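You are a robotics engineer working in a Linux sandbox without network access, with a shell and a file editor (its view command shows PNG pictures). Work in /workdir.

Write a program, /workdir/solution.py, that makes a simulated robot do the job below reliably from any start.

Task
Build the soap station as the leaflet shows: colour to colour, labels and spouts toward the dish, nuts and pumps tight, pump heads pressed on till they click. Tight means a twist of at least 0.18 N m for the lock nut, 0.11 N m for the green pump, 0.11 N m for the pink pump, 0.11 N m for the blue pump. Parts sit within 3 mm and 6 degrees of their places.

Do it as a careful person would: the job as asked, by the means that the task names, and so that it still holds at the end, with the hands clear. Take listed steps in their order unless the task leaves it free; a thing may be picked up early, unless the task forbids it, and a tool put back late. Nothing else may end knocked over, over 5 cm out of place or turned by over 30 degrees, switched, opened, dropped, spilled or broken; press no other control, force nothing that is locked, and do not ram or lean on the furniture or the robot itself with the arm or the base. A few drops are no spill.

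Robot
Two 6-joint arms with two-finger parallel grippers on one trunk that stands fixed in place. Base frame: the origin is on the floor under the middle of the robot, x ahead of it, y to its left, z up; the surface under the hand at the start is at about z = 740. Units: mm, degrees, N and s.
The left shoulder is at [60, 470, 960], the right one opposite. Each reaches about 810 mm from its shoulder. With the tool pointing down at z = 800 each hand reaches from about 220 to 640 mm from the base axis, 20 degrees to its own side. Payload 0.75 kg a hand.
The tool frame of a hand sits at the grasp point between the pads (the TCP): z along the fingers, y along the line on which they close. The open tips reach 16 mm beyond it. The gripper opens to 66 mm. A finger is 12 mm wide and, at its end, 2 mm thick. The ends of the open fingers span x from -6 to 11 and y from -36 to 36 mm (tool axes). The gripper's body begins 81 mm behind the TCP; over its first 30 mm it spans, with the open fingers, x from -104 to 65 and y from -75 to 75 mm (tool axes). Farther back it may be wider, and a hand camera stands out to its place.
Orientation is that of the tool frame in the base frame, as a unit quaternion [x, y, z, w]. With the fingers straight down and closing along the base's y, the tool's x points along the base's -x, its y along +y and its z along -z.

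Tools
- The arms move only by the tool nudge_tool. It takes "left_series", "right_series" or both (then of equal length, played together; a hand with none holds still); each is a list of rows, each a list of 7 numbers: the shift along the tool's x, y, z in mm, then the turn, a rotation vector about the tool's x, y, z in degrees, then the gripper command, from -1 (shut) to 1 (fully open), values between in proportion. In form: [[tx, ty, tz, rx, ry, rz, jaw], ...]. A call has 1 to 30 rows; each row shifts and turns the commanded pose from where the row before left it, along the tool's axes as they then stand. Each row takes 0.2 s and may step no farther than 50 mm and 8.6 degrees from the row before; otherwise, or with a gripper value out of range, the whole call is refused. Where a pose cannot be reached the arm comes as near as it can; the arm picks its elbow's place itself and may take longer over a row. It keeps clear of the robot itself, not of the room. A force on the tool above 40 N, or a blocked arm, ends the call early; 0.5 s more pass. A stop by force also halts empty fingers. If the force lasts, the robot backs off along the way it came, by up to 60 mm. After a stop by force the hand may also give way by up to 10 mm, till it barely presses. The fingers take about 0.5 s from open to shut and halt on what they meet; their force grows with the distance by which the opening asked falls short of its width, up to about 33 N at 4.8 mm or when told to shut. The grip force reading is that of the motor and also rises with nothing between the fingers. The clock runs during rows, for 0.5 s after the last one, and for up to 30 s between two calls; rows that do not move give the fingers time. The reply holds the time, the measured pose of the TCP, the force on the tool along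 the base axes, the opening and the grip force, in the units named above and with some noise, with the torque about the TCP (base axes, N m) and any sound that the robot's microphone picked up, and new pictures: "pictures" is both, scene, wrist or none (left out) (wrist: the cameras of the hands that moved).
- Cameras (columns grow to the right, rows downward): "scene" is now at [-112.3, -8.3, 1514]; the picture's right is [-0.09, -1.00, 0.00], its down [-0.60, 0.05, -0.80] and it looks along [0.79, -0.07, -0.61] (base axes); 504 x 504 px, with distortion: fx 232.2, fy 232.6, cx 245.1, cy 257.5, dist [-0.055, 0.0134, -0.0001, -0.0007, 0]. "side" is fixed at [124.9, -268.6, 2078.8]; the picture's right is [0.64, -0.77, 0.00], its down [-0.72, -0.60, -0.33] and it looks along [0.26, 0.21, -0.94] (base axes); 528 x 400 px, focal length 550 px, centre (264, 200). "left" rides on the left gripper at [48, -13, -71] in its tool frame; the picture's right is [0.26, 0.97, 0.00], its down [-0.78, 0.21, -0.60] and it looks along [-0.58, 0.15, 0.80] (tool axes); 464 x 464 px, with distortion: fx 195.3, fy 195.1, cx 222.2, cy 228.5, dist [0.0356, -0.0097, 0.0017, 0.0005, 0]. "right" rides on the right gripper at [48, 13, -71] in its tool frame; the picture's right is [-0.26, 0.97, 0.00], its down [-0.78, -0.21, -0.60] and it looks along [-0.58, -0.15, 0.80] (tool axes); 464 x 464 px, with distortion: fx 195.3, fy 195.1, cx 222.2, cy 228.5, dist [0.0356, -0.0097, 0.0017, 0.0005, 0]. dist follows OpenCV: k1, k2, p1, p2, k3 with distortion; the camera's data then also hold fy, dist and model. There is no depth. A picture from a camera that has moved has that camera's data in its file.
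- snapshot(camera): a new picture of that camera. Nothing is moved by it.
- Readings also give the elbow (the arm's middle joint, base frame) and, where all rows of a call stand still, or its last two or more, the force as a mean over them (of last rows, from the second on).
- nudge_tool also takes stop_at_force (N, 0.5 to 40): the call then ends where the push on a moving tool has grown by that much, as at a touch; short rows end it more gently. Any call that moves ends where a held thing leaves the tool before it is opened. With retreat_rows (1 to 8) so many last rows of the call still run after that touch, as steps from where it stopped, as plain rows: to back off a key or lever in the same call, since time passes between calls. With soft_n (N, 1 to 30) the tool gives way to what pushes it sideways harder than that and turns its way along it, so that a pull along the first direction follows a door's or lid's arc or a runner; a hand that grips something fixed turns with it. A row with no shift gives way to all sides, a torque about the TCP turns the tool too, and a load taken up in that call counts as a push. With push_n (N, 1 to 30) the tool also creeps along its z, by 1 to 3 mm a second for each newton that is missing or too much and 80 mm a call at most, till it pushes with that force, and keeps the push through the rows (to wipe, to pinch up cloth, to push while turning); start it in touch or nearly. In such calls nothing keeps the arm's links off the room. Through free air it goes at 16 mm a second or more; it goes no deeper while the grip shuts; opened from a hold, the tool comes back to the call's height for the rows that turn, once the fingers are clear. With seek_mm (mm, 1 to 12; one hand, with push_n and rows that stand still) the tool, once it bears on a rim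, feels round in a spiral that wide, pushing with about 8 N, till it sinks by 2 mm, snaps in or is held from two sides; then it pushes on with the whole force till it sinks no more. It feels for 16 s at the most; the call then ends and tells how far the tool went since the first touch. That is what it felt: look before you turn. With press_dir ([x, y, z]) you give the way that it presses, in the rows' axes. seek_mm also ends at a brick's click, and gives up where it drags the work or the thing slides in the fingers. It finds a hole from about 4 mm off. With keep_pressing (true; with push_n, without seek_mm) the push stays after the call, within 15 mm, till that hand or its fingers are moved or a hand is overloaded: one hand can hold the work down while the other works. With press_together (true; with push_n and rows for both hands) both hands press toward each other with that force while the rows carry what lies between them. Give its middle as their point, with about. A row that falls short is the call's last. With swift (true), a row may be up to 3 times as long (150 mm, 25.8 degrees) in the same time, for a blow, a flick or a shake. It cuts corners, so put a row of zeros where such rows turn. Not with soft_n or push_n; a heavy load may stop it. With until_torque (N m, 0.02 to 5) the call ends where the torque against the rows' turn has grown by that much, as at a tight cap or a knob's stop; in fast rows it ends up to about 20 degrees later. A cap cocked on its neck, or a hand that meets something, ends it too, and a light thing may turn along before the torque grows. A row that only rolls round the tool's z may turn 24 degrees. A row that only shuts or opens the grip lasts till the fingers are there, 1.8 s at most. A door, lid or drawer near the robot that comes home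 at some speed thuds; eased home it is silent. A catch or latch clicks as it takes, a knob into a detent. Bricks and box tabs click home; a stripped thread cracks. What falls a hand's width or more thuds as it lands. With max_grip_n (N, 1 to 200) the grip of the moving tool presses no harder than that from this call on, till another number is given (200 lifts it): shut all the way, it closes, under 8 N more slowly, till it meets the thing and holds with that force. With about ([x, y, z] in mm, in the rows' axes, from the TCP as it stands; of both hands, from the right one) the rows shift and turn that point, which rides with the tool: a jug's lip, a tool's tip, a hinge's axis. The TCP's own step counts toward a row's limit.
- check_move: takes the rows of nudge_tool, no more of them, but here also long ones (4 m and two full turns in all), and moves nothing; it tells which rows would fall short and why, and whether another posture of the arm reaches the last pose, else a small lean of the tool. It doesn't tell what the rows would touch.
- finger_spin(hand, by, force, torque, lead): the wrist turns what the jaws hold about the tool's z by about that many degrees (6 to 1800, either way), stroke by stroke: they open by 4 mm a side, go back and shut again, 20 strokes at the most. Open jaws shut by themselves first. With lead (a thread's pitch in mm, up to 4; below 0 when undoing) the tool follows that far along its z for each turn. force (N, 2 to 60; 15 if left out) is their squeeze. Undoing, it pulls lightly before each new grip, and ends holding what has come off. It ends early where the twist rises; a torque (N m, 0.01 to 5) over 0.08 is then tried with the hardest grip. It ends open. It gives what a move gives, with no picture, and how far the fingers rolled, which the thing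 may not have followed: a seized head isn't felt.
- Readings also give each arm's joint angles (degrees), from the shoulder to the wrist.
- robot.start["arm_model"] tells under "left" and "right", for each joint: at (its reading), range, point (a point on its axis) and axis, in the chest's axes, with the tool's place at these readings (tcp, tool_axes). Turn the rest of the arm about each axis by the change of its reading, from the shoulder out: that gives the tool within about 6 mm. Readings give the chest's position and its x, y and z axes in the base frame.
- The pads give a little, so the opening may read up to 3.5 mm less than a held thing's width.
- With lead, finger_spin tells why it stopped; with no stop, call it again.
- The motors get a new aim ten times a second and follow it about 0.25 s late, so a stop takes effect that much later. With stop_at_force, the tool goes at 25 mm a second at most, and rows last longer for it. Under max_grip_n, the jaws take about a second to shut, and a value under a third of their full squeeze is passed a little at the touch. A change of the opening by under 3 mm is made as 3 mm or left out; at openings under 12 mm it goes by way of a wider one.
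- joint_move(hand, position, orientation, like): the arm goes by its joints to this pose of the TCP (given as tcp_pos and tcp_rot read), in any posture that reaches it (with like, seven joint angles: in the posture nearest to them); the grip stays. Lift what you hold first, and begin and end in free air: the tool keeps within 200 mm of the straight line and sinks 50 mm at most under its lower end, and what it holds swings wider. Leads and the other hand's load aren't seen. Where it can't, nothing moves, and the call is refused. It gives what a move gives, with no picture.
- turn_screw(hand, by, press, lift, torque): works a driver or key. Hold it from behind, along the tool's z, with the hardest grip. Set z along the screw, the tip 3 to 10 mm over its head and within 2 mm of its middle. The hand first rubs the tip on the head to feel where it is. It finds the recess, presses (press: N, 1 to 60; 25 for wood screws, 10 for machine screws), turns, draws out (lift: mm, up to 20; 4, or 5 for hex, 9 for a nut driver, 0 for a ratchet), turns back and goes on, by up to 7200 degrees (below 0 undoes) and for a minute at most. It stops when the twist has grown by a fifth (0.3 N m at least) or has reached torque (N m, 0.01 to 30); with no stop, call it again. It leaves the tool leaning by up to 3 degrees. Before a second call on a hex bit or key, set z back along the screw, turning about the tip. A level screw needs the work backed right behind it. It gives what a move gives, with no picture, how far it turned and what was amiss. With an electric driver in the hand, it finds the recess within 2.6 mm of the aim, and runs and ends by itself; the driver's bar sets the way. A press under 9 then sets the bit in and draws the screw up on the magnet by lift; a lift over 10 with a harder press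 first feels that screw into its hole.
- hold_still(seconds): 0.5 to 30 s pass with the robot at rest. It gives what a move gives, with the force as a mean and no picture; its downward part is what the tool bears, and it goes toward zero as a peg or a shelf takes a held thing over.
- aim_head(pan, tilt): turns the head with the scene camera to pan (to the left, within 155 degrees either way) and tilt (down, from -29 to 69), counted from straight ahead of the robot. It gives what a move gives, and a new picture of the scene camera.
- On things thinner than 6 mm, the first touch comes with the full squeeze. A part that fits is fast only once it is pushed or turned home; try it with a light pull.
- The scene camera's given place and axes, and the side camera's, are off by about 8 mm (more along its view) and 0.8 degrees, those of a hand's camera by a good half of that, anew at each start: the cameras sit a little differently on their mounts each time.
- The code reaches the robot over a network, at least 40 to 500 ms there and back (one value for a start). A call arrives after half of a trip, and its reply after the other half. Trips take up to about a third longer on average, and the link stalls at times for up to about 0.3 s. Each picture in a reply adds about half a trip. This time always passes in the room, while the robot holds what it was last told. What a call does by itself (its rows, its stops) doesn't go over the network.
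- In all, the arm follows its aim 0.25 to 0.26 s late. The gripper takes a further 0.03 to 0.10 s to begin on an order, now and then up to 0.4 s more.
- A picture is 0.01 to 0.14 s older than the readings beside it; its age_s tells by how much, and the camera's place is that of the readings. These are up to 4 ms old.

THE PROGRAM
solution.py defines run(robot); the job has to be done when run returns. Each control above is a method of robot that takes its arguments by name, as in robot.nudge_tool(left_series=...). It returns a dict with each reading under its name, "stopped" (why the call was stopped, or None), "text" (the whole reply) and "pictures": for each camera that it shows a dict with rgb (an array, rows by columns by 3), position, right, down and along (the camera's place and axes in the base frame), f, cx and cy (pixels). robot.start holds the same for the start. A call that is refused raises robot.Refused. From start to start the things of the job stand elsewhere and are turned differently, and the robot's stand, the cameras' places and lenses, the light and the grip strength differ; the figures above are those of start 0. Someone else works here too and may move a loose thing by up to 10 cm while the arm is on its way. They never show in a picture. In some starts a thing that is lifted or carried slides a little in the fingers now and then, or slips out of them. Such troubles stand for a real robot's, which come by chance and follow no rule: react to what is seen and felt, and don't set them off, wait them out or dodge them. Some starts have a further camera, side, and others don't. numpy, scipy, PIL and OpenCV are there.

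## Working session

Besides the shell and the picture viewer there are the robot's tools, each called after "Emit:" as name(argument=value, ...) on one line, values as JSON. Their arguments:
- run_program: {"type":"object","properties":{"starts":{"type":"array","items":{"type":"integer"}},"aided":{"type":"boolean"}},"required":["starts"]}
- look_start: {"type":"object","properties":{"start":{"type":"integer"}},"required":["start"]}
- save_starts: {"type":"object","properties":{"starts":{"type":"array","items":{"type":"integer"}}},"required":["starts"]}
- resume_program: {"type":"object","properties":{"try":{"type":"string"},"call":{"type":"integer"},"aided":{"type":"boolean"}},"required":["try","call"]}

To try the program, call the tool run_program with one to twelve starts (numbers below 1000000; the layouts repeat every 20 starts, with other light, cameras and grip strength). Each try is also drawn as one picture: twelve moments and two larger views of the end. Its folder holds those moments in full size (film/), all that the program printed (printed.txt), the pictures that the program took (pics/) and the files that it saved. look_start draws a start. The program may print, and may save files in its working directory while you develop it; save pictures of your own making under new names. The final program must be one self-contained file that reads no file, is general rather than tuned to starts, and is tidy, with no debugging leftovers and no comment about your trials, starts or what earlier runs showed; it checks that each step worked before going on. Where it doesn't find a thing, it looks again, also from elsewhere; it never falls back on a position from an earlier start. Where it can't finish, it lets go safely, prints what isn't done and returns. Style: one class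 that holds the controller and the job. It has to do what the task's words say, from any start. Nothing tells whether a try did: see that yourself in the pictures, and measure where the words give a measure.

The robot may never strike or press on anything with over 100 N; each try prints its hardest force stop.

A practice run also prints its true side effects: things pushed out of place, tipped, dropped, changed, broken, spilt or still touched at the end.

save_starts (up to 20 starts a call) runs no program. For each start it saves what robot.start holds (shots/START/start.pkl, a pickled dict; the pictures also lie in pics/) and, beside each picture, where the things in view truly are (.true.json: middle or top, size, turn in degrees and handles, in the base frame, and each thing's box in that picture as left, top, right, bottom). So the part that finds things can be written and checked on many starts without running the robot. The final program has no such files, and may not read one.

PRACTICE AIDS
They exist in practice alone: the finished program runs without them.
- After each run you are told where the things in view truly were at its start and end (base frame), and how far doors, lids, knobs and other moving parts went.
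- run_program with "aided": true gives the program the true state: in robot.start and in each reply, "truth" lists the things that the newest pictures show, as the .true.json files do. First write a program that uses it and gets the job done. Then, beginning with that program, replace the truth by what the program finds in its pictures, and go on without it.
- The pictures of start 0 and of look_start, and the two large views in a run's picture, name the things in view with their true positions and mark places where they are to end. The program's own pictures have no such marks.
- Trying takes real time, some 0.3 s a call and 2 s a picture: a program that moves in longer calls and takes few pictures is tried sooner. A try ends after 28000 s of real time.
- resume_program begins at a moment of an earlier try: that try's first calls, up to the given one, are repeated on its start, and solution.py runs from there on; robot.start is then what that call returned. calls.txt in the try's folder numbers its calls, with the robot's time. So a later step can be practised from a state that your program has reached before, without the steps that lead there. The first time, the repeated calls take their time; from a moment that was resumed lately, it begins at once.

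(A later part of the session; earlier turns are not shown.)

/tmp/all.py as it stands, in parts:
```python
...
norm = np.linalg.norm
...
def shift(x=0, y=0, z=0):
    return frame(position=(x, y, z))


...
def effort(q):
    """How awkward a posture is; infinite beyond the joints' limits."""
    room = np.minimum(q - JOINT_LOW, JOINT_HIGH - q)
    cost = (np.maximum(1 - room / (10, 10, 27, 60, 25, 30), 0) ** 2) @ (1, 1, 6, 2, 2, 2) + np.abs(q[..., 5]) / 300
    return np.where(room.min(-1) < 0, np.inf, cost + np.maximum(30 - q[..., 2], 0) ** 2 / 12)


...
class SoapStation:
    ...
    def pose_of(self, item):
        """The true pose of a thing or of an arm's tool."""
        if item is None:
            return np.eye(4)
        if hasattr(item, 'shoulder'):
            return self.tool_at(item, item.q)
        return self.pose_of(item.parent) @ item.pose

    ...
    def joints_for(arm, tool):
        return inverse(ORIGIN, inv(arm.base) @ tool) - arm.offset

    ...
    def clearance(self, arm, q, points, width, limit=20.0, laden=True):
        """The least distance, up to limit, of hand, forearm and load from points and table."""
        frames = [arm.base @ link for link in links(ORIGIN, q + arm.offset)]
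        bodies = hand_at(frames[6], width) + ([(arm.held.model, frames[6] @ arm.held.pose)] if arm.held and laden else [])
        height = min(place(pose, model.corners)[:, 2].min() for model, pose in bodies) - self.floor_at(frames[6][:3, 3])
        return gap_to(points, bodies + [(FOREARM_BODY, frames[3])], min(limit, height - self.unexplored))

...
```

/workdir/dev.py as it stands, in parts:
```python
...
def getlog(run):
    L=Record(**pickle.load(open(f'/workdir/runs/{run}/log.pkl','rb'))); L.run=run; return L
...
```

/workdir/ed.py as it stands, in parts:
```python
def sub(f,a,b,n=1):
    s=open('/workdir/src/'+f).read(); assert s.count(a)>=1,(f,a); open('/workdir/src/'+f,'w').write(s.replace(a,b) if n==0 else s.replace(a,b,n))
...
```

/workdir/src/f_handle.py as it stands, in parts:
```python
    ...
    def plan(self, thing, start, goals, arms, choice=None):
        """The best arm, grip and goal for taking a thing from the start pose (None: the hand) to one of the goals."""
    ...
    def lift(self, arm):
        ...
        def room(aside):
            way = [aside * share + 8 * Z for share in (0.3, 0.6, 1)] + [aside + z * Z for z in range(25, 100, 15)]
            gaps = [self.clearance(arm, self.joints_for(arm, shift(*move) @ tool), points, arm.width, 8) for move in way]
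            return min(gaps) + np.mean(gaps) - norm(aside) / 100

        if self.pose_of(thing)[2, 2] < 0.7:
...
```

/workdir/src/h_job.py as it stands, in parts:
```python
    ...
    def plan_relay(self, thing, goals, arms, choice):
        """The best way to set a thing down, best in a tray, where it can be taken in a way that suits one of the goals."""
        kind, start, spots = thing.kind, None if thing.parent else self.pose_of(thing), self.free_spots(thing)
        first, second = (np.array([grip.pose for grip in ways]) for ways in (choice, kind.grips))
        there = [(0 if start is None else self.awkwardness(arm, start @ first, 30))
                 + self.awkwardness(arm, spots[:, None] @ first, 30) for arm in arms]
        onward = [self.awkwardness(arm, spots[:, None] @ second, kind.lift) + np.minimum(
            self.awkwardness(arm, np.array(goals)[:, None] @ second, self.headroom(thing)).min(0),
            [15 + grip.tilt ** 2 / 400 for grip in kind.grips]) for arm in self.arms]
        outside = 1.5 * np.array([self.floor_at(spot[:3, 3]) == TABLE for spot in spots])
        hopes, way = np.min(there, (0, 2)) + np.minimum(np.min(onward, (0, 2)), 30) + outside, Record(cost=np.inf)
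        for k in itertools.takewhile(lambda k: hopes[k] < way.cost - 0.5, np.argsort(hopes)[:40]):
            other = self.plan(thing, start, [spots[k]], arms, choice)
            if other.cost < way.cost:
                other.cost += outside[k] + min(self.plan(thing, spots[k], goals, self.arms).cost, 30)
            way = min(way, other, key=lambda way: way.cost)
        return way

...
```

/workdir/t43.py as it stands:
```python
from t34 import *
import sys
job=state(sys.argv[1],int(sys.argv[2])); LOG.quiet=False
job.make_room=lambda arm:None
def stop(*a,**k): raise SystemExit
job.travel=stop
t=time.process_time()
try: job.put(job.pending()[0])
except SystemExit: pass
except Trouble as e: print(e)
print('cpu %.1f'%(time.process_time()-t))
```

View /workdir/v/a.png

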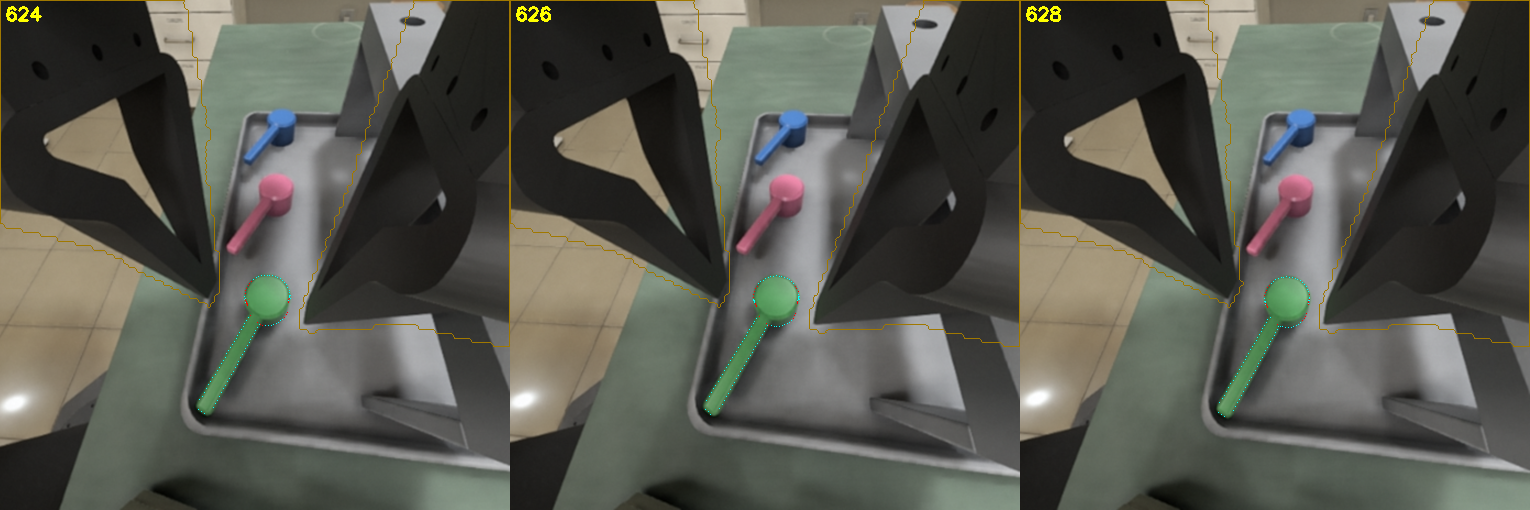

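```bash
cd /workdir; cat > e1.py <<'E'
from ed import *
sub('h_job.py','''                other.cost += outside[k] + min(self.plan(thing, spots[k], goals, self.arms).cost, 30)
''','''                further = self.plan(thing, spots[k], goals, self.arms).cost
                if further > 15 and standing:
                    further = min(further, 12 + self.plan(thing, spots[k], standing, self.arms).cost)
                other.cost += outside[k] + min(further, 30)
''')
sub('h_job.py','''        outside = 1.5 *''','''        standing = [spot for spot in spots if spot[2, 2] > 0.7 > self.pose_of(thing)[2, 2]][:12]
        outside = 1.5 *''')
sub('h_job.py','''where it can be taken in a way that suits one of the goals."""''','''where it can be taken to one of the goals or at least stood up."""''')
sub('f_handle.py','''            way = [aside * share + 8 * Z for share in (0.3, 0.6, 1)] + [aside + z * Z for z in range(25, 100, 15)]
            gaps = [self.clearance(arm, self.joints_for(arm, shift(*move) @ tool), points, arm.width, 8) for move in way]
            return min(gaps) + np.mean(gaps) - norm(aside) / 100
''','''            way = [aside * share + 8 * Z for share in (0.3, 0.6, 1)] + [aside + z * Z for z in np.linspace(25, thing.kind.lift, 5)]
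            postures = self.joints_for(arm, np.array([shift(*move) @ tool for move in way]))
            gaps = [self.clearance(arm, q, points, arm.width, 8) for q in postures]
            return min(gaps) + np.mean(gaps) - norm(aside) / 100 - effort(postures).max()
''')
E
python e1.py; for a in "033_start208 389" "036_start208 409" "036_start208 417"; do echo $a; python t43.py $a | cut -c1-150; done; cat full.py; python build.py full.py
```

```text
033_start208 389
  0    0.0 relay blue bottle 24.632974245863174 left -110 43.7 [583.88 528.83 761.85 -81.71  60.31  81.71]
cpu 8.9
036_start208 409
  0    0.0 relay blue bottle 15.795046877155242 left 0 42.8 [473.14 516.85 761.85 -69.4   69.21  69.4 ]
cpu 7.4
036_start208 417
  0    0.0 relay blue bottle 16.760670548759386 left 100 22 [458.83 573.56 761.85 -56.8   76.4   56.8 ]
cpu 8.8
def experiment(s): s.work()
2314 lines
```

Emit:
run_program(starts=[221,222,224,226,228,231,234,236,238,239], aided=true)

```text
start 221: the program ran to its end; ended at 1828 s after 795 calls; force stops 0; side effects: none; picture: runs/037_start221/film.png
truly, at the start (base frame, mm): soap station stand middle [408.0, 61.0, 800.0], turned -34.0 degrees; drip dish middle [376.0, -150.0, 752.0], turned 0.0 degrees; drip grid middle [376.0, -225.0, 754.0], turned 0.0 degrees; lock bar middle [426.0, -297.0, 760.0], turned 0.0 degrees; green pump bottle middle [462.0, 251.0, 800.0], turned -90.0 degrees; pink pump bottle middle [496.0, 390.0, 800.0], turned -95.0 degrees; blue pump bottle middle [462.0, 325.0, 800.0], turned -90.0 degrees; lock nut middle [496.0, -155.0, 753.0], turned -90.0 degrees; lock nut middle [496.0, -223.0, 753.0], turned -90.0 degrees; green pump middle [390.0, 325.0, 802.0], turned -90.0 degrees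; green pump head middle [317.0, 250.0, 753.0], turned -25.0 degrees; pink pump middle [390.0, 251.0, 802.0], turned -90.0 degrees; pink pump head middle [317.0, 324.0, 753.0], turned -25.0 degrees; blue pump middle [422.0, 433.0, 761.0], turned 75.0 degrees; blue pump head middle [317.0, 398.0, 753.0], turned -25.0 degrees; pump bottle tray middle [426.0, 325.0, 779.0], turned -90.0 degrees
truly, at the end (base frame, mm): soap station stand middle [362.0, 42.0, 800.0], turned 84.0 degrees; drip dish middle [396.0, 39.0, 760.0], turned 84.0 degrees; drip grid middle [395.0, 38.0, 766.0], turned -96.0 degrees; lock bar middle [328.0, 46.0, 841.0], turned -96.0 degrees; green pump bottle middle [322.0, -11.0, 808.0], turned 84.0 degrees; pink pump bottle middle [327.0, 46.0, 808.0], turned 83.0 degrees; blue pump bottle middle [333.0, 102.0, 808.0], turned 83.0 degrees; lock nut middle [338.0, 151.0, 855.0], turned 1.0 degrees; lock nut middle [317.0, -60.0, 855.0], turned -114.0 degrees; green pump middle [322.0, -11.0, 833.0], turned -123.0 degrees; green pump head middle [343.0, -12.0, 885.0], turned 85.0 degrees; pink pump middle [327.0, 46.0, 833.0], turned -128.0 degrees; pink pump head middle [349.0, 43.0, 885.0], turned 84.0 degrees; blue pump middle [333.0, 102.0, 833.0], turned 55.0 degrees; blue pump head middle [355.0, 100.0, 885.0], turned 84.0 degrees; pump bottle tray middle [424.0, 324.0, 779.0], turned -90.0 degrees
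The soap station is built.

start 222: the program ran to its end; ended at 2121 s after 822 calls; force stops 0; side effects: none; picture: runs/037_start222/film.png
truly, at the start (base frame, mm): soap station stand middle [485.0, 81.0, 800.0], turned 13.0 degrees; drip dish middle [423.0, -100.0, 752.0], turned 0.0 degrees; drip grid middle [423.0, -175.0, 754.0], turned 0.0 degrees; lock bar middle [473.0, -246.0, 760.0], turned 0.0 degrees; green pump bottle middle [512.0, 301.0, 800.0], turned -90.0 degrees; pink pump bottle middle [554.0, 454.0, 800.0], turned 177.0 degrees; blue pump bottle middle [512.0, 375.0, 800.0], turned -90.0 degrees; lock nut middle [543.0, -104.0, 753.0], turned -90.0 degrees; lock nut middle [529.0, -171.0, 753.0], turned 36.0 degrees; green pump middle [440.0, 375.0, 802.0], turned -90.0 degrees; green pump head middle [367.0, 300.0, 753.0], turned -25.0 degrees; pink pump middle [440.0, 301.0, 802.0], turned -90.0 degrees; pink pump head middle [367.0, 374.0, 753.0], turned -25.0 degrees; blue pump middle [568.0, 382.0, 759.0], turned 73.0 degrees; blue pump head middle [367.0, 448.0, 753.0], turned -25.0 degrees; soap stand tray middle [473.0, -174.0, 748.0], turned -90.0 degrees
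truly, at the end (base frame, mm): soap station stand middle [394.0, 41.0, 800.0], turned 76.0 degrees; drip dish middle [427.0, 33.0, 760.0], turned 76.0 degrees; drip grid middle [427.0, 32.0, 766.0], turned -103.0 degrees; lock bar middle [361.0, 49.0, 841.0], turned -104.0 degrees; green pump bottle middle [347.0, -6.0, 808.0], turned 75.0 degrees; pink pump bottle middle [360.0, 49.0, 808.0], turned 75.0 degrees; blue pump bottle middle [373.0, 104.0, 808.0], turned 76.0 degrees; lock nut middle [385.0, 152.0, 855.0], turned -49.0 degrees; lock nut middle [335.0, -54.0, 855.0], turned 19.0 degrees; green pump middle [347.0, -6.0, 833.0], turned -135.0 degrees; green pump head middle [367.0, -11.0, 886.0], turned 78.0 degrees; pink pump middle [360.0, 49.0, 833.0], turned -121.0 degrees; pink pump head middle [381.0, 44.0, 885.0], turned 77.0 degrees; blue pump middle [373.0, 104.0, 833.0], turned 108.0 degrees; blue pump head middle [394.0, 100.0, 884.0], turned 79.0 degrees; pump bottle tray middle [476.0, 375.0, 779.0], turned -91.0 degrees
The soap station is built.

start 224: the program ran to its end; ended at 1622 s after 737 calls; force stops 0; side effects: none; picture: runs/037_start224/film.png
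truly, at the start (base frame, mm): soap station stand middle [436.0, 143.0, 800.0], turned 26.0 degrees; drip dish middle [376.0, -50.0, 752.0], turned 0.0 degrees; drip grid middle [376.0, -125.0, 754.0], turned 0.0 degrees; lock bar middle [426.0, -197.0, 760.0], turned 0.0 degrees; green pump bottle middle [462.0, 351.0, 800.0], turned -90.0 degrees; pink pump bottle middle [462.0, 499.0, 800.0], turned -90.0 degrees; blue pump bottle middle [462.0, 425.0, 800.0], turned -90.0 degrees; lock nut middle [516.0, -58.0, 753.0], turned 120.0 degrees; lock nut middle [496.0, -123.0, 753.0], turned -90.0 degrees; green pump middle [390.0, 425.0, 802.0], turned -90.0 degrees; green pump head middle [317.0, 350.0, 753.0], turned -25.0 degrees; pink pump middle [390.0, 351.0, 802.0], turned -90.0 degrees; pink pump head middle [317.0, 424.0, 753.0], turned -25.0 degrees; blue pump middle [390.0, 499.0, 802.0], turned -90.0 degrees; blue pump head middle [317.0, 498.0, 753.0], turned -25.0 degrees; soap stand tray middle [426.0, -125.0, 748.0], turned -90.0 degrees
truly, at the end (base frame, mm): soap station stand middle [342.0, 132.0, 800.0], turned -88.0 degrees; drip dish middle [308.0, 130.0, 760.0], turned 92.0 degrees; drip grid middle [309.0, 131.0, 766.0], turned 92.0 degrees; lock bar middle [376.0, 133.0, 841.0], turned 92.0 degrees; green pump bottle middle [374.0, 190.0, 808.0], turned -87.0 degrees; pink pump bottle middle [377.0, 133.0, 808.0], turned -88.0 degrees; blue pump bottle middle [379.0, 77.0, 808.0], turned -88.0 degrees; lock nut middle [373.0, 239.0, 855.0], turned 44.0 degrees; lock nut middle [381.0, 27.0, 855.0], turned -94.0 degrees; green pump middle [374.0, 190.0, 833.0], turned -131.0 degrees; green pump head middle [353.0, 189.0, 885.0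], turned -88.0 degrees; pink pump middle [377.0, 133.0, 833.0], turned -117.0 degrees; pink pump head middle [356.0, 132.0, 885.0], turned -86.0 degrees; blue pump middle [379.0, 77.0, 833.0], turned -149.0 degrees; blue pump head middle [358.0, 76.0, 885.0], turned -89.0 degrees; pump bottle tray middle [422.0, 426.0, 779.0], turned -90.0 degrees
The soap station is built.

start 226: the program ran to its end; ended at 1771 s after 797 calls; force stops 0; side effects: none; picture: runs/037_start226/film.png
truly, at the start (base frame, mm): soap station stand middle [475.0, 128.0, 800.0], turned 87.0 degrees; drip dish middle [426.0, -50.0, 752.0], turned 0.0 degrees; drip grid middle [426.0, -125.0, 754.0], turned 0.0 degrees; lock bar middle [476.0, -197.0, 760.0], turned 0.0 degrees; green pump bottle middle [512.0, 351.0, 800.0], turned -90.0 degrees; pink pump bottle middle [512.0, 499.0, 800.0], turned -90.0 degrees; blue pump bottle middle [512.0, 425.0, 800.0], turned -90.0 degrees; lock nut middle [546.0, -55.0, 753.0], turned -90.0 degrees; lock nut middle [527.0, -105.0, 753.0], turned -172.0 degrees; green pump middle [440.0, 425.0, 802.0], turned -90.0 degrees; green pump head middle [367.0, 350.0, 753.0], turned -25.0 degrees; pink pump middle [440.0, 351.0, 802.0], turned -90.0 degrees; pink pump head middle [367.0, 424.0, 753.0], turned -25.0 degrees; blue pump middle [569.0, 498.0, 759.0], turned 85.0 degrees; blue pump head middle [367.0, 498.0, 753.0], turned -25.0 degrees; blue pyjama top middle [504.0, -629.0, 775.0], its own corners (two of the hem, then the upper outer ends) [[528.0, -689.0, 741.0], [481.0, -638.0, 741.0], [515.0, -523.0, 741.0], [543.0, -604.0, 741.0]], the middle of its top edge [526.0, -613.0, 817.0], 17% lying open
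truly, at the end (base frame, mm): soap station stand middle [443.0, 140.0, 800.0], turned 53.0 degrees; drip dish middle [471.0, 120.0, 760.0], turned 53.0 degrees; drip grid middle [471.0, 119.0, 766.0], turned 53.0 degrees; lock bar middle [416.0, 160.0, 841.0], turned 53.0 degrees; green pump bottle middle [381.0, 114.0, 808.0], turned 53.0 degrees; pink pump bottle middle [415.0, 160.0, 808.0], turned 53.0 degrees; blue pump bottle middle [450.0, 206.0, 808.0], turned 52.0 degrees; lock nut middle [479.0, 245.0, 855.0], turned 173.0 degrees; lock nut middle [352.0, 76.0, 855.0], turned 164.0 degrees; green pump middle [381.0, 114.0, 833.0], turned -127.0 degrees; green pump head middle [398.0, 102.0, 885.0], turned 54.0 degrees; pink pump middle [415.0, 160.0, 833.0], turned -125.0 degrees; pink pump head middle [432.0, 147.0, 885.0], turned 53.0 degrees; blue pump middle [450.0, 206.0, 833.0], turned 164.0 degrees; blue pump head middle [467.0, 193.0, 884.0], turned 53.0 degrees; pump bottle tray middle [474.0, 425.0, 779.0], turned -90.0 degrees
The soap station is built.

start 228: the program ran to its end; ended at 1875 s after 598 calls; force stops 0; side effects: none; picture: runs/037_start228/film.png
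truly, at the start (base frame, mm): soap station stand middle [602.0, 104.0, 800.0], turned 124.0 degrees; drip dish middle [526.0, -100.0, 752.0], turned 0.0 degrees; drip grid middle [526.0, -175.0, 754.0], turned 0.0 degrees; lock bar middle [576.0, -247.0, 760.0], turned 0.0 degrees; green pump bottle middle [612.0, 301.0, 800.0], turned -90.0 degrees; pink pump bottle middle [612.0, 449.0, 800.0], turned -90.0 degrees; blue pump bottle middle [628.0, 367.0, 800.0], turned -157.0 degrees; lock nut middle [668.0, -108.0, 753.0], turned -26.0 degrees; lock nut middle [655.0, -189.0, 753.0], turned -76.0 degrees; green pump middle [540.0, 375.0, 802.0], turned -90.0 degrees; green pump head middle [467.0, 300.0, 753.0], turned -25.0 degrees; pink pump middle [540.0, 301.0, 802.0], turned -90.0 degrees; pink pump head middle [467.0, 374.0, 753.0], turned -25.0 degrees; blue pump middle [540.0, 449.0, 802.0], turned -90.0 degrees; blue pump head middle [467.0, 448.0, 753.0], turned -25.0 degrees; pump bottle tray middle [576.0, 375.0, 779.0], turned -90.0 degrees
truly, at the end (base frame, mm): soap station stand middle [480.0, 125.0, 800.0], turned 92.0 degrees; drip dish middle [514.0, 125.0, 760.0], turned 92.0 degrees; drip grid middle [515.0, 125.0, 766.0], turned 92.0 degrees; lock bar middle [444.0, 124.0, 841.0], turned 91.0 degrees; green pump bottle middle [447.0, 66.0, 808.0], turned 91.0 degrees; pink pump bottle middle [444.0, 124.0, 808.0], turned 91.0 degrees; blue pump bottle middle [443.0, 182.0, 808.0], turned 92.0 degrees; lock nut middle [447.0, 18.0, 862.0], turned -38.0 degrees; lock nut middle [454.0, -26.0, 749.0], turned 138.0 degrees; green pump middle [540.0, 375.0, 802.0], turned -90.0 degrees; green pump head middle [467.0, 300.0, 753.0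], turned -25.0 degrees; pink pump middle [540.0, 301.0, 802.0], turned -90.0 degrees; pink pump head middle [467.0, 374.0, 753.0], turned -25.0 degrees; blue pump middle [540.0, 449.0, 802.0], turned -90.0 degrees; blue pump head middle [467.0, 448.0, 753.0], turned -25.0 degrees; pump bottle tray middle [576.0, 375.0, 779.0], turned -90.0 degrees
Stopped: the nut 2 was tried too often
Not done: put nut 2, screw nut 1, screw nut 2, put green pump, screw green pump, put pink pump, screw pink pump, put blue pump, screw blue pump, put green head, press green head, put pink head, press pink head, put blue head, press blue head, turn green head, turn pink head, turn blue head.

start 231: the program ran to its end; ended at 2065 s after 902 calls; force stops 0; side effects: none; picture: runs/037_start231/film.png
truly, at the start (base frame, mm): soap station stand middle [572.0, 84.0, 800.0], turned -89.0 degrees; drip dish middle [526.0, -100.0, 752.0], turned 0.0 degrees; drip grid middle [539.0, -171.0, 754.0], turned -4.0 degrees; lock bar middle [576.0, -247.0, 760.0], turned 0.0 degrees; green pump bottle middle [612.0, 301.0, 800.0], turned -90.0 degrees; pink pump bottle middle [612.0, 449.0, 800.0], turned -90.0 degrees; blue pump bottle middle [639.0, 372.0, 800.0], turned 116.0 degrees; lock nut middle [646.0, -105.0, 753.0], turned -90.0 degrees; lock nut middle [646.0, -173.0, 753.0], turned -90.0 degrees; green pump middle [566.0, 357.0, 759.0], turned -124.0 degrees; green pump head middle [467.0, 300.0, 753.0], turned -25.0 degrees; pink pump middle [540.0, 301.0, 802.0], turned -90.0 degrees; pink pump head middle [467.0, 374.0, 753.0], turned -25.0 degrees; blue pump middle [540.0, 449.0, 802.0], turned -90.0 degrees; blue pump head middle [467.0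, 448.0, 753.0], turned -25.0 degrees; pump bottle tray middle [576.0, 375.0, 779.0], turned -90.0 degrees
truly, at the end (base frame, mm): soap station stand middle [500.0, 120.0, 800.0], turned 58.0 degrees; drip dish middle [529.0, 101.0, 760.0], turned 58.0 degrees; drip grid middle [529.0, 101.0, 766.0], turned 58.0 degrees; lock bar middle [471.0, 138.0, 841.0], turned 58.0 degrees; green pump bottle middle [441.0, 90.0, 808.0], turned 58.0 degrees; pink pump bottle middle [471.0, 138.0, 808.0], turned 58.0 degrees; blue pump bottle middle [502.0, 187.0, 808.0], turned 58.0 degrees; lock nut middle [527.0, 228.0, 855.0], turned 86.0 degrees; lock nut middle [414.0, 48.0, 855.0], turned -114.0 degrees; green pump middle [441.0, 90.0, 833.0], turned -164.0 degrees; green pump head middle [459.0, 78.0, 885.0], turned 58.0 degrees; pink pump middle [471.0, 138.0, 833.0], turned -121.0 degrees; pink pump head middle [490.0, 127.0, 885.0], turned 59.0 degrees; blue pump middle [502.0, 187.0, 833.0], turned -122.0 degrees; blue pump head middle [520.0, 175.0, 885.0], turned 58.0 degrees; pump bottle tray middle [539.0, 404.0, 779.0], turned -71.0 degrees
The soap station is built.

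start 234: the program ran to its end; ended at 1655 s after 755 calls; force stops 0; side effects: none; picture: runs/037_start234/film.png
truly, at the start (base frame, mm): soap station stand middle [427.0, -15.0, 800.0], turned 13.0 degrees; drip dish middle [376.0, -200.0, 752.0], turned 0.0 degrees; drip grid middle [376.0, -275.0, 754.0], turned 0.0 degrees; lock bar middle [426.0, -347.0, 760.0], turned 0.0 degrees; green pump bottle middle [462.0, 201.0, 800.0], turned -90.0 degrees; pink pump bottle middle [462.0, 349.0, 800.0], turned -90.0 degrees; blue pump bottle middle [462.0, 275.0, 800.0], turned -90.0 degrees; lock nut middle [517.0, -211.0, 753.0], turned 86.0 degrees; lock nut middle [495.0, -259.0, 753.0], turned 79.0 degrees; green pump middle [390.0, 275.0, 802.0], turned -90.0 degrees; green pump head middle [317.0, 200.0, 753.0], turned -25.0 degrees; pink pump middle [390.0, 201.0, 802.0], turned -90.0 degrees; pink pump head middle [317.0, 274.0, 753.0], turned -25.0 degrees; blue pump middle [390.0, 349.0, 802.0], turned -90.0 degrees; blue pump head middle [317.0, 348.0, 753.0], turned -25.0 degrees; soap stand tray middle [426.0, -275.0, 748.0], turned -90.0 degrees
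truly, at the end (base frame, mm): soap station stand middle [331.0, 17.0, 800.0], turned 85.0 degrees; drip dish middle [365.0, 15.0, 760.0], turned 84.0 degrees; drip grid middle [365.0, 14.0, 766.0], turned 84.0 degrees; lock bar middle [297.0, 22.0, 841.0], turned 84.0 degrees; green pump bottle middle [291.0, -36.0, 808.0], turned 86.0 degrees; pink pump bottle middle [297.0, 20.0, 808.0], turned 84.0 degrees; blue pump bottle middle [302.0, 78.0, 808.0], turned 83.0 degrees; lock nut middle [307.0, 126.0, 855.0], turned 60.0 degrees; lock nut middle [286.0, -85.0, 855.0], turned 82.0 degrees; green pump middle [291.0, -36.0, 833.0], turned -139.0 degrees; green pump head middle [312.0, -38.0, 885.0], turned 84.0 degrees; pink pump middle [297.0, 20.0, 833.0], turned -108.0 degrees; pink pump head middle [318.0, 18.0, 885.0], turned 83.0 degrees; blue pump middle [302.0, 78.0, 833.0], turned -141.0 degrees; blue pump head middle [323.0, 76.0, 885.0], turned 86.0 degrees; pump bottle tray middle [422.0, 279.0, 779.0], turned -91.0 degrees
The soap station is built.

start 236: the program ran to its end; ended at 1623 s after 760 calls; force stops 0; side effects: none; picture: runs/037_start236/film.png
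truly, at the start (base frame, mm): soap station stand middle [425.0, 105.0, 800.0], turned -18.0 degrees; drip dish middle [376.0, -50.0, 752.0], turned 0.0 degrees; drip grid middle [376.0, -125.0, 754.0], turned 0.0 degrees; lock bar middle [426.0, -197.0, 760.0], turned 0.0 degrees; green pump bottle middle [462.0, 351.0, 800.0], turned -90.0 degrees; pink pump bottle middle [480.0, 504.0, 800.0], turned 129.0 degrees; blue pump bottle middle [443.0, 417.0, 800.0], turned 176.0 degrees; lock nut middle [500.0, -40.0, 753.0], turned -154.0 degrees; lock nut middle [483.0, -142.0, 753.0], turned -36.0 degrees; green pump middle [390.0, 425.0, 802.0], turned -90.0 degrees; green pump head middle [317.0, 350.0, 753.0], turned -25.0 degrees; pink pump middle [390.0, 351.0, 802.0], turned -90.0 degrees; pink pump head middle [317.0, 424.0, 753.0], turned -25.0 degrees; blue pump middle [501.0, 428.0, 759.0], turned 70.0 degrees; blue pump head middle [317.0, 498.0, 753.0], turned -25.0 degrees; pump bottle tray middle [426.0, 425.0, 779.0], turned -90.0 degrees
truly, at the end (base frame, mm): soap station stand middle [343.0, 119.0, 800.0], turned -90.0 degrees; drip dish middle [310.0, 119.0, 760.0], turned 90.0 degrees; drip grid middle [311.0, 120.0, 766.0], turned 90.0 degrees; lock bar middle [378.0, 118.0, 841.0], turned -91.0 degrees; green pump bottle middle [379.0, 175.0, 808.0], turned -92.0 degrees; pink pump bottle middle [378.0, 118.0, 808.0], turned -90.0 degrees; blue pump bottle middle [378.0, 61.0, 808.0], turned -90.0 degrees; lock nut middle [379.0, 224.0, 855.0], turned -114.0 degrees; lock nut middle [378.0, 12.0, 855.0], turned -46.0 degrees; green pump middle [379.0, 175.0, 833.0], turned -122.0 degrees; green pump head middle [358.0, 175.0, 885.0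], turned -90.0 degrees; pink pump middle [378.0, 118.0, 833.0], turned -105.0 degrees; pink pump head middle [357.0, 118.0, 886.0], turned -89.0 degrees; blue pump middle [378.0, 61.0, 833.0], turned -177.0 degrees; blue pump head middle [357.0, 61.0, 885.0], turned -91.0 degrees; pump bottle tray middle [423.0, 426.0, 779.0], turned -90.0 degrees
The soap station is built.

start 238: the program ran to its end; ended at 1822 s after 748 calls; force stops 1, the hardest at 40 N; side effects: none; picture: runs/037_start238/film.png
truly, at the start (base frame, mm): soap station stand middle [494.0, 58.0, 800.0], turned 12.0 degrees; drip dish middle [426.0, -150.0, 752.0], turned 0.0 degrees; drip grid middle [426.0, -225.0, 754.0], turned 0.0 degrees; lock bar middle [476.0, -297.0, 760.0], turned 0.0 degrees; green pump bottle middle [512.0, 251.0, 800.0], turned -90.0 degrees; pink pump bottle middle [512.0, 399.0, 800.0], turned -90.0 degrees; blue pump bottle middle [512.0, 325.0, 800.0], turned -90.0 degrees; lock nut middle [564.0, -176.0, 753.0], turned -87.0 degrees; lock nut middle [524.0, -228.0, 753.0], turned 5.0 degrees; green pump middle [440.0, 325.0, 802.0], turned -90.0 degrees; green pump head middle [367.0, 250.0, 753.0], turned -25.0 degrees; pink pump middle [440.0, 251.0, 802.0], turned -90.0 degrees; pink pump head middle [367.0, 324.0, 753.0], turned -25.0 degrees; blue pump middle [440.0, 399.0, 802.0], turned -90.0 degrees; blue pump head middle [367.0, 398.0, 753.0], turned -25.0 degrees; pump bottle tray middle [476.0, 325.0, 779.0], turned -90.0 degrees
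truly, at the end (base frame, mm): soap station stand middle [385.0, 71.0, 800.0], turned 84.0 degrees; drip dish middle [419.0, 68.0, 760.0], turned 85.0 degrees; drip grid middle [420.0, 67.0, 766.0], turned -95.0 degrees; lock bar middle [351.0, 75.0, 841.0], turned -96.0 degrees; green pump bottle middle [345.0, 18.0, 808.0], turned 84.0 degrees; pink pump bottle middle [351.0, 74.0, 808.0], turned 84.0 degrees; blue pump bottle middle [356.0, 132.0, 808.0], turned 84.0 degrees; lock nut middle [361.0, 180.0, 855.0], turned -5.0 degrees; lock nut middle [340.0, -31.0, 855.0], turned 13.0 degrees; green pump middle [345.0, 18.0, 833.0], turned -156.0 degrees; green pump head middle [366.0, 15.0, 885.0], turned 83.0 degrees; pink pump middle [351.0, 74.0, 833.0], turned -107.0 degrees; pink pump head middle [372.0, 72.0, 885.0], turned 84.0 degrees; blue pump middle [356.0, 132.0, 833.0], turned -126.0 degrees; blue pump head middle [377.0, 129.0, 886.0], turned 83.0 degrees; pump bottle tray middle [476.0, 329.0, 779.0], turned -91.0 degrees
The soap station is built.

start 239: the program ran to its end; ended at 1858 s after 888 calls; force stops 0; side effects: none; picture: runs/037_start239/film.png
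truly, at the start (base frame, mm): soap station stand middle [445.0, 39.0, 800.0], turned -172.0 degrees; drip dish middle [389.0, -153.0, 752.0], turned -7.0 degrees; drip grid middle [380.0, -227.0, 754.0], turned -7.0 degrees; lock bar middle [420.0, -305.0, 760.0], turned -7.0 degrees; green pump bottle middle [462.0, 251.0, 800.0], turned -90.0 degrees; pink pump bottle middle [462.0, 399.0, 800.0], turned -90.0 degrees; blue pump bottle middle [479.0, 317.0, 800.0], turned 171.0 degrees; lock nut middle [508.0, -173.0, 753.0], turned -97.0 degrees; lock nut middle [485.0, -245.0, 753.0], turned -71.0 degrees; green pump middle [412.0, 323.0, 759.0], turned 132.0 degrees; green pump head middle [317.0, 250.0, 753.0], turned -25.0 degrees; pink pump middle [390.0, 251.0, 802.0], turned -90.0 degrees; pink pump head middle [317.0, 324.0, 753.0], turned -25.0 degrees; blue pump middle [390.0, 399.0, 802.0], turned -90.0 degrees; blue pump head middle [317.0, 398.0, 753.0], turned -25.0 degrees; pump bottle tray middle [426.0, 325.0, 779.0], turned -90.0 degrees
truly, at the end (base frame, mm): soap station stand middle [331.0, 50.0, 800.0], turned 88.0 degrees; drip dish middle [364.0, 50.0, 760.0], turned 88.0 degrees; drip grid middle [363.0, 49.0, 766.0], turned 88.0 degrees; lock bar middle [297.0, 52.0, 841.0], turned 88.0 degrees; green pump bottle middle [295.0, -6.0, 808.0], turned 88.0 degrees; pink pump bottle middle [296.0, 51.0, 808.0], turned 88.0 degrees; blue pump bottle middle [297.0, 108.0, 808.0], turned 87.0 degrees; lock nut middle [293.0, -55.0, 855.0], turned -86.0 degrees; lock nut middle [299.0, 157.0, 855.0], turned 0.0 degrees; green pump middle [295.0, -6.0, 833.0], turned 168.0 degrees; green pump head middle [316.0, -6.0, 885.0], turned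 89.0 degrees; pink pump middle [296.0, 51.0, 833.0], turned -122.0 degrees; pink pump head middle [317.0, 50.0, 886.0], turned 87.0 degrees; blue pump middle [297.0, 108.0, 833.0], turned -137.0 degrees; blue pump head middle [319.0, 108.0, 886.0], turned 89.0 degrees; pump bottle tray middle [423.0, 325.0, 779.0], turned -90.0 degrees
The soap station is built.
```

```bash
cd /workdir; cat > t44.py <<'E'
from dev import *
import sys
for run in sys.argv[1:]:
    L=getlog(run); last={}
    for i,(n,a,r) in enumerate(L.calls):
        if not isinstance(r,dict): print(run,i+1,'refused',r[:100]); continue
        if r.get('stopped') and 'passed its limit' in r['stopped']:
            h='left' if 'left_series' in a else 'right'; print(run,i+1,'FORCE',h,np.round(r[h+'_tcp_pos']),r[h+'_grip_width'])
        for t in r.get('truth',[]) if r['pictures'] else ():
            if 'tray' in t['name']:
                c=np.array(t['centre'][:2]); p=last.get(t['name'])
                if p is not None and norm(c-p[0])>6: print(run,t['name'][:4],'moved',p[1],'..',i+1,c-p[0],t['yaw'])
                last[t['name']]=(c,i+1) if p is None or norm(c-p[0])>6 else (p[0],i+1)
E
python t44.py $(ls runs | grep 037_); grep -h TROUBLE runs/037*/trace.txt | cut -d' ' -f1- | sed 's/.*TROUBLE //' | sed 's/green \|pink \|blue //' | sort | uniq -c; python tr.py 037_start228 | grep -v "fit " | grep -v "locate .* tray" | grep -v "=====" | cut -c1-130 | awk '$1>300' | head -60
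```

```text
037_start222 soap moved 368 .. 455 [  5. -28.] -88.0
037_start231 pump moved 664 .. 666 [-7.  0.] -90.0
037_start231 pump moved 670 .. 671 [-53.  42.] -75.0
037_start231 pump moved 671 .. 675 [  1. -12.] -72.0
037_start231 pump moved 779 .. 782 [ 8. -4.] -72.0
037_start231 pump moved 802 .. 803 [6. 4.] -71.0
037_start231 pump moved 805 .. 821 [10. -2.] -71.0
037_start238 54 FORCE left [401.  67. 777.] 60.0
      1 the bottle does not go in
      1 the bottle has moved
      1 the dish is not where it was
      1 the grid has moved
      1 the grid is not where it was
      1 the head cannot be got at
      2 the head is not where it was
      1 the pump is not where it was
      9 the right arm has no clear way
      1 the right arm was stopped: stopped in row 22 (right hand): the held thing left the tool; the commanded pose is now the measured one
      2 the stand is not where it was
304 gripped stand 40 of 40 [-2 0.2 0.5 -0.1 0 0.1]
305 hauled 3.5 [-5.4 0 0.1 0.6 0.9 1.1] 88 40.5 [10.1, -5.9, 0.2]
306 hauled 3.3 [3.6 -2.9 0 0.8 1 2.2] 90 41.9 [-0.3, 2.1, -0.4]
307 hauled 2.8 [-2.9 3 -0.6 0.2 0.2 -0.3] 98 40.2 [12.6, -8, -2]
308 hauled 2.6 [-1.8 -1.4 0.3 0.4 0.6 0.3] 105 40.2 [10.9, -6.8, -1.4]
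313 dragged [478.8 124.4 740 0 0 91.8]
313 drag left 10 59.7 [1.7 35] 2 [478.8 124.4 740 0 0 91.8] [470.4 124.4 740 0 0 90] [470.4 124.4 740 0 0 90]
322 gripped stand 59.8 of 59.7 [-0.2 0.4 -0.9 -0.3 0 0.1]
323 hauled 3.5 [-0.2 0.1 0 0.5 0.4 0.8] 73 59.8 [15.6, -7.3, -5.5]
328 dragged [470.7 125.2 740.1 0 0 91.1]
328 plan green bottle 0.8 left 10
338 gripped green bottle 20.7 of 22 [0.7 0 1.9 -0.2 0.2 0]
346 hover [-2 -1.1 25.1 -0.2 0.2 0.1] >22.2 >17.4 >14.5 >9.9
351 down [-1.3 -1.1 -0.3 0.2 0.1 0.2]
353 left [-0.6 -0.6 0 -0.1 0 -0.4]
353 truth green pump bottle [-58.4 34 12 0]
353 plan pink bottle 0.5 left 0
365 gripped pink bottle 20 of 22 [-1.6 2 4.2 -0.1 -0.5 0.1]
373 hover [-0.9 -1.4 24.2 0.3 0.4 0] >21.3 >20 >17.3 >16.6 >14.3 >12.7 >9.5
381 down [-2.3 -1.1 0.3 -0.2 0.4 0.1]
383 left [-0.3 -0.5 -0.1 -0.1 0.2 -0.5]
383 truth pink pump bottle [-0.4 35 12 0]
383 plan blue bottle 0.4 left 10
392 gripped blue bottle 20.5 of 22 [1.7 0 2.5 0.5 0.3 0.1]
398 hover [0.4 0.1 23.6 -0.1 0 0.2] >19.4 >16.9 >13.9 >9.7
403 down [0.6 -0.4 -0.3 0.1 0.1 -0.4]
405 left [0.2 -0.6 -0.2 -0.1 0.1 0]
405 truth blue pump bottle [57.6 35 12 0]
408 confirm green bottle share 0.80 [-0.5 -1.1 0.1 -0.2 -0.2 0.5] share 0.80 [-0.8 -0.8 0.1 0.1 0.1 1]
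408 confirm pink bottle share 0.73 [0 -0.5 0.2 -0.2 0.1 -0.8] share 0.78 [0.1 -0.1 0.3 0 0 -0.9]
408 confirm blue bottle share 0.83 [1.7 -0.1 0.2 0.1 -0.4 -0.1] share 0.85 [2.2 0.4 0.5 0.4 -0.8 -0.6]
408 truth blue pump bottle [57.6 35 12 0]
408 plan bar 6.5 right -40
416 gripped bar 36.8 of 37.8 [-1.3 -0.4 0 0.4 -0.2 -0.3]
426 hover [0.2 -0.8 35 0 0.1 -0.1] >28.7 >21.9 >19 >9.8
431 down [0.1 0.5 0.5 -0.3 -0.1 -0.1]
433 left [-0.1 0.5 0.3 0 0 -0.1]
433 truth lock bar [-0.4 35 97 0]
437 confirm bar share 0.81 [0.4 0.2 0.7 0.2 0 -0.2] share 0.81 [0.4 0.2 0.7 0.3 0 -0.2]
437 truth lock bar [-0.4 35 97 0]
437 plan nut 1 4.1 right 40
447 gripped nut 1 23.9 of 24.6 [0.7 0.5 -0.7 -0.2 -0.1 -0.2]
454 hover [-0.8 0.7 18.8 0 0.5 -0.1] >16.3 >12.8 >10.7 >8.6
459 down [-0.5 -0.2 8.5 0.3 0.6 -0.4]
461 left [-0.1 -0.1 8.4 0 0 0]
461 truth lock nut [-105.8 36.7 113 -130]
461 truth lock nut [-319.9 -163.9 4 -168]
461 relay nut 2 7.2 right 30 24.6 [467.7 -114.5 744 0 0 111.1]
469 gripped nut 2 23.9 of 24.6 [0.5 0.6 0.6 0.3 -0.4 -0.5]
477 truth lock nut [-105.8 36.7 113 -130]
477 truth lock nut [-240.7 12.4 4 -57]
477 relay nut 2 9.3 right -30 24.6 [444.7 -26.6 740 0 0 -146.4]
484 gripped nut 2 23.5 of 24.6 [-0.8 0.1 0.7 -0.1 -0.3 -0.1]
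493 truth lock nut [-105.8 36.7 113 -130]
493 truth lock nut [-150 31.3 0 46]
493 shove? 0 60 -10.3 [0.7 0.3 -0.7]
493 shove? 20 51 -8.7 [0.7 0.3 -0.7]
493 shove? 40 33 -1.8 [0.7 0.2 -0.7]
493 shove? 60 24 -0.9 [0.1 0.6 -0.8]
493 shove? 80 21 0.7 [0.1 0.6 -0.8]
```

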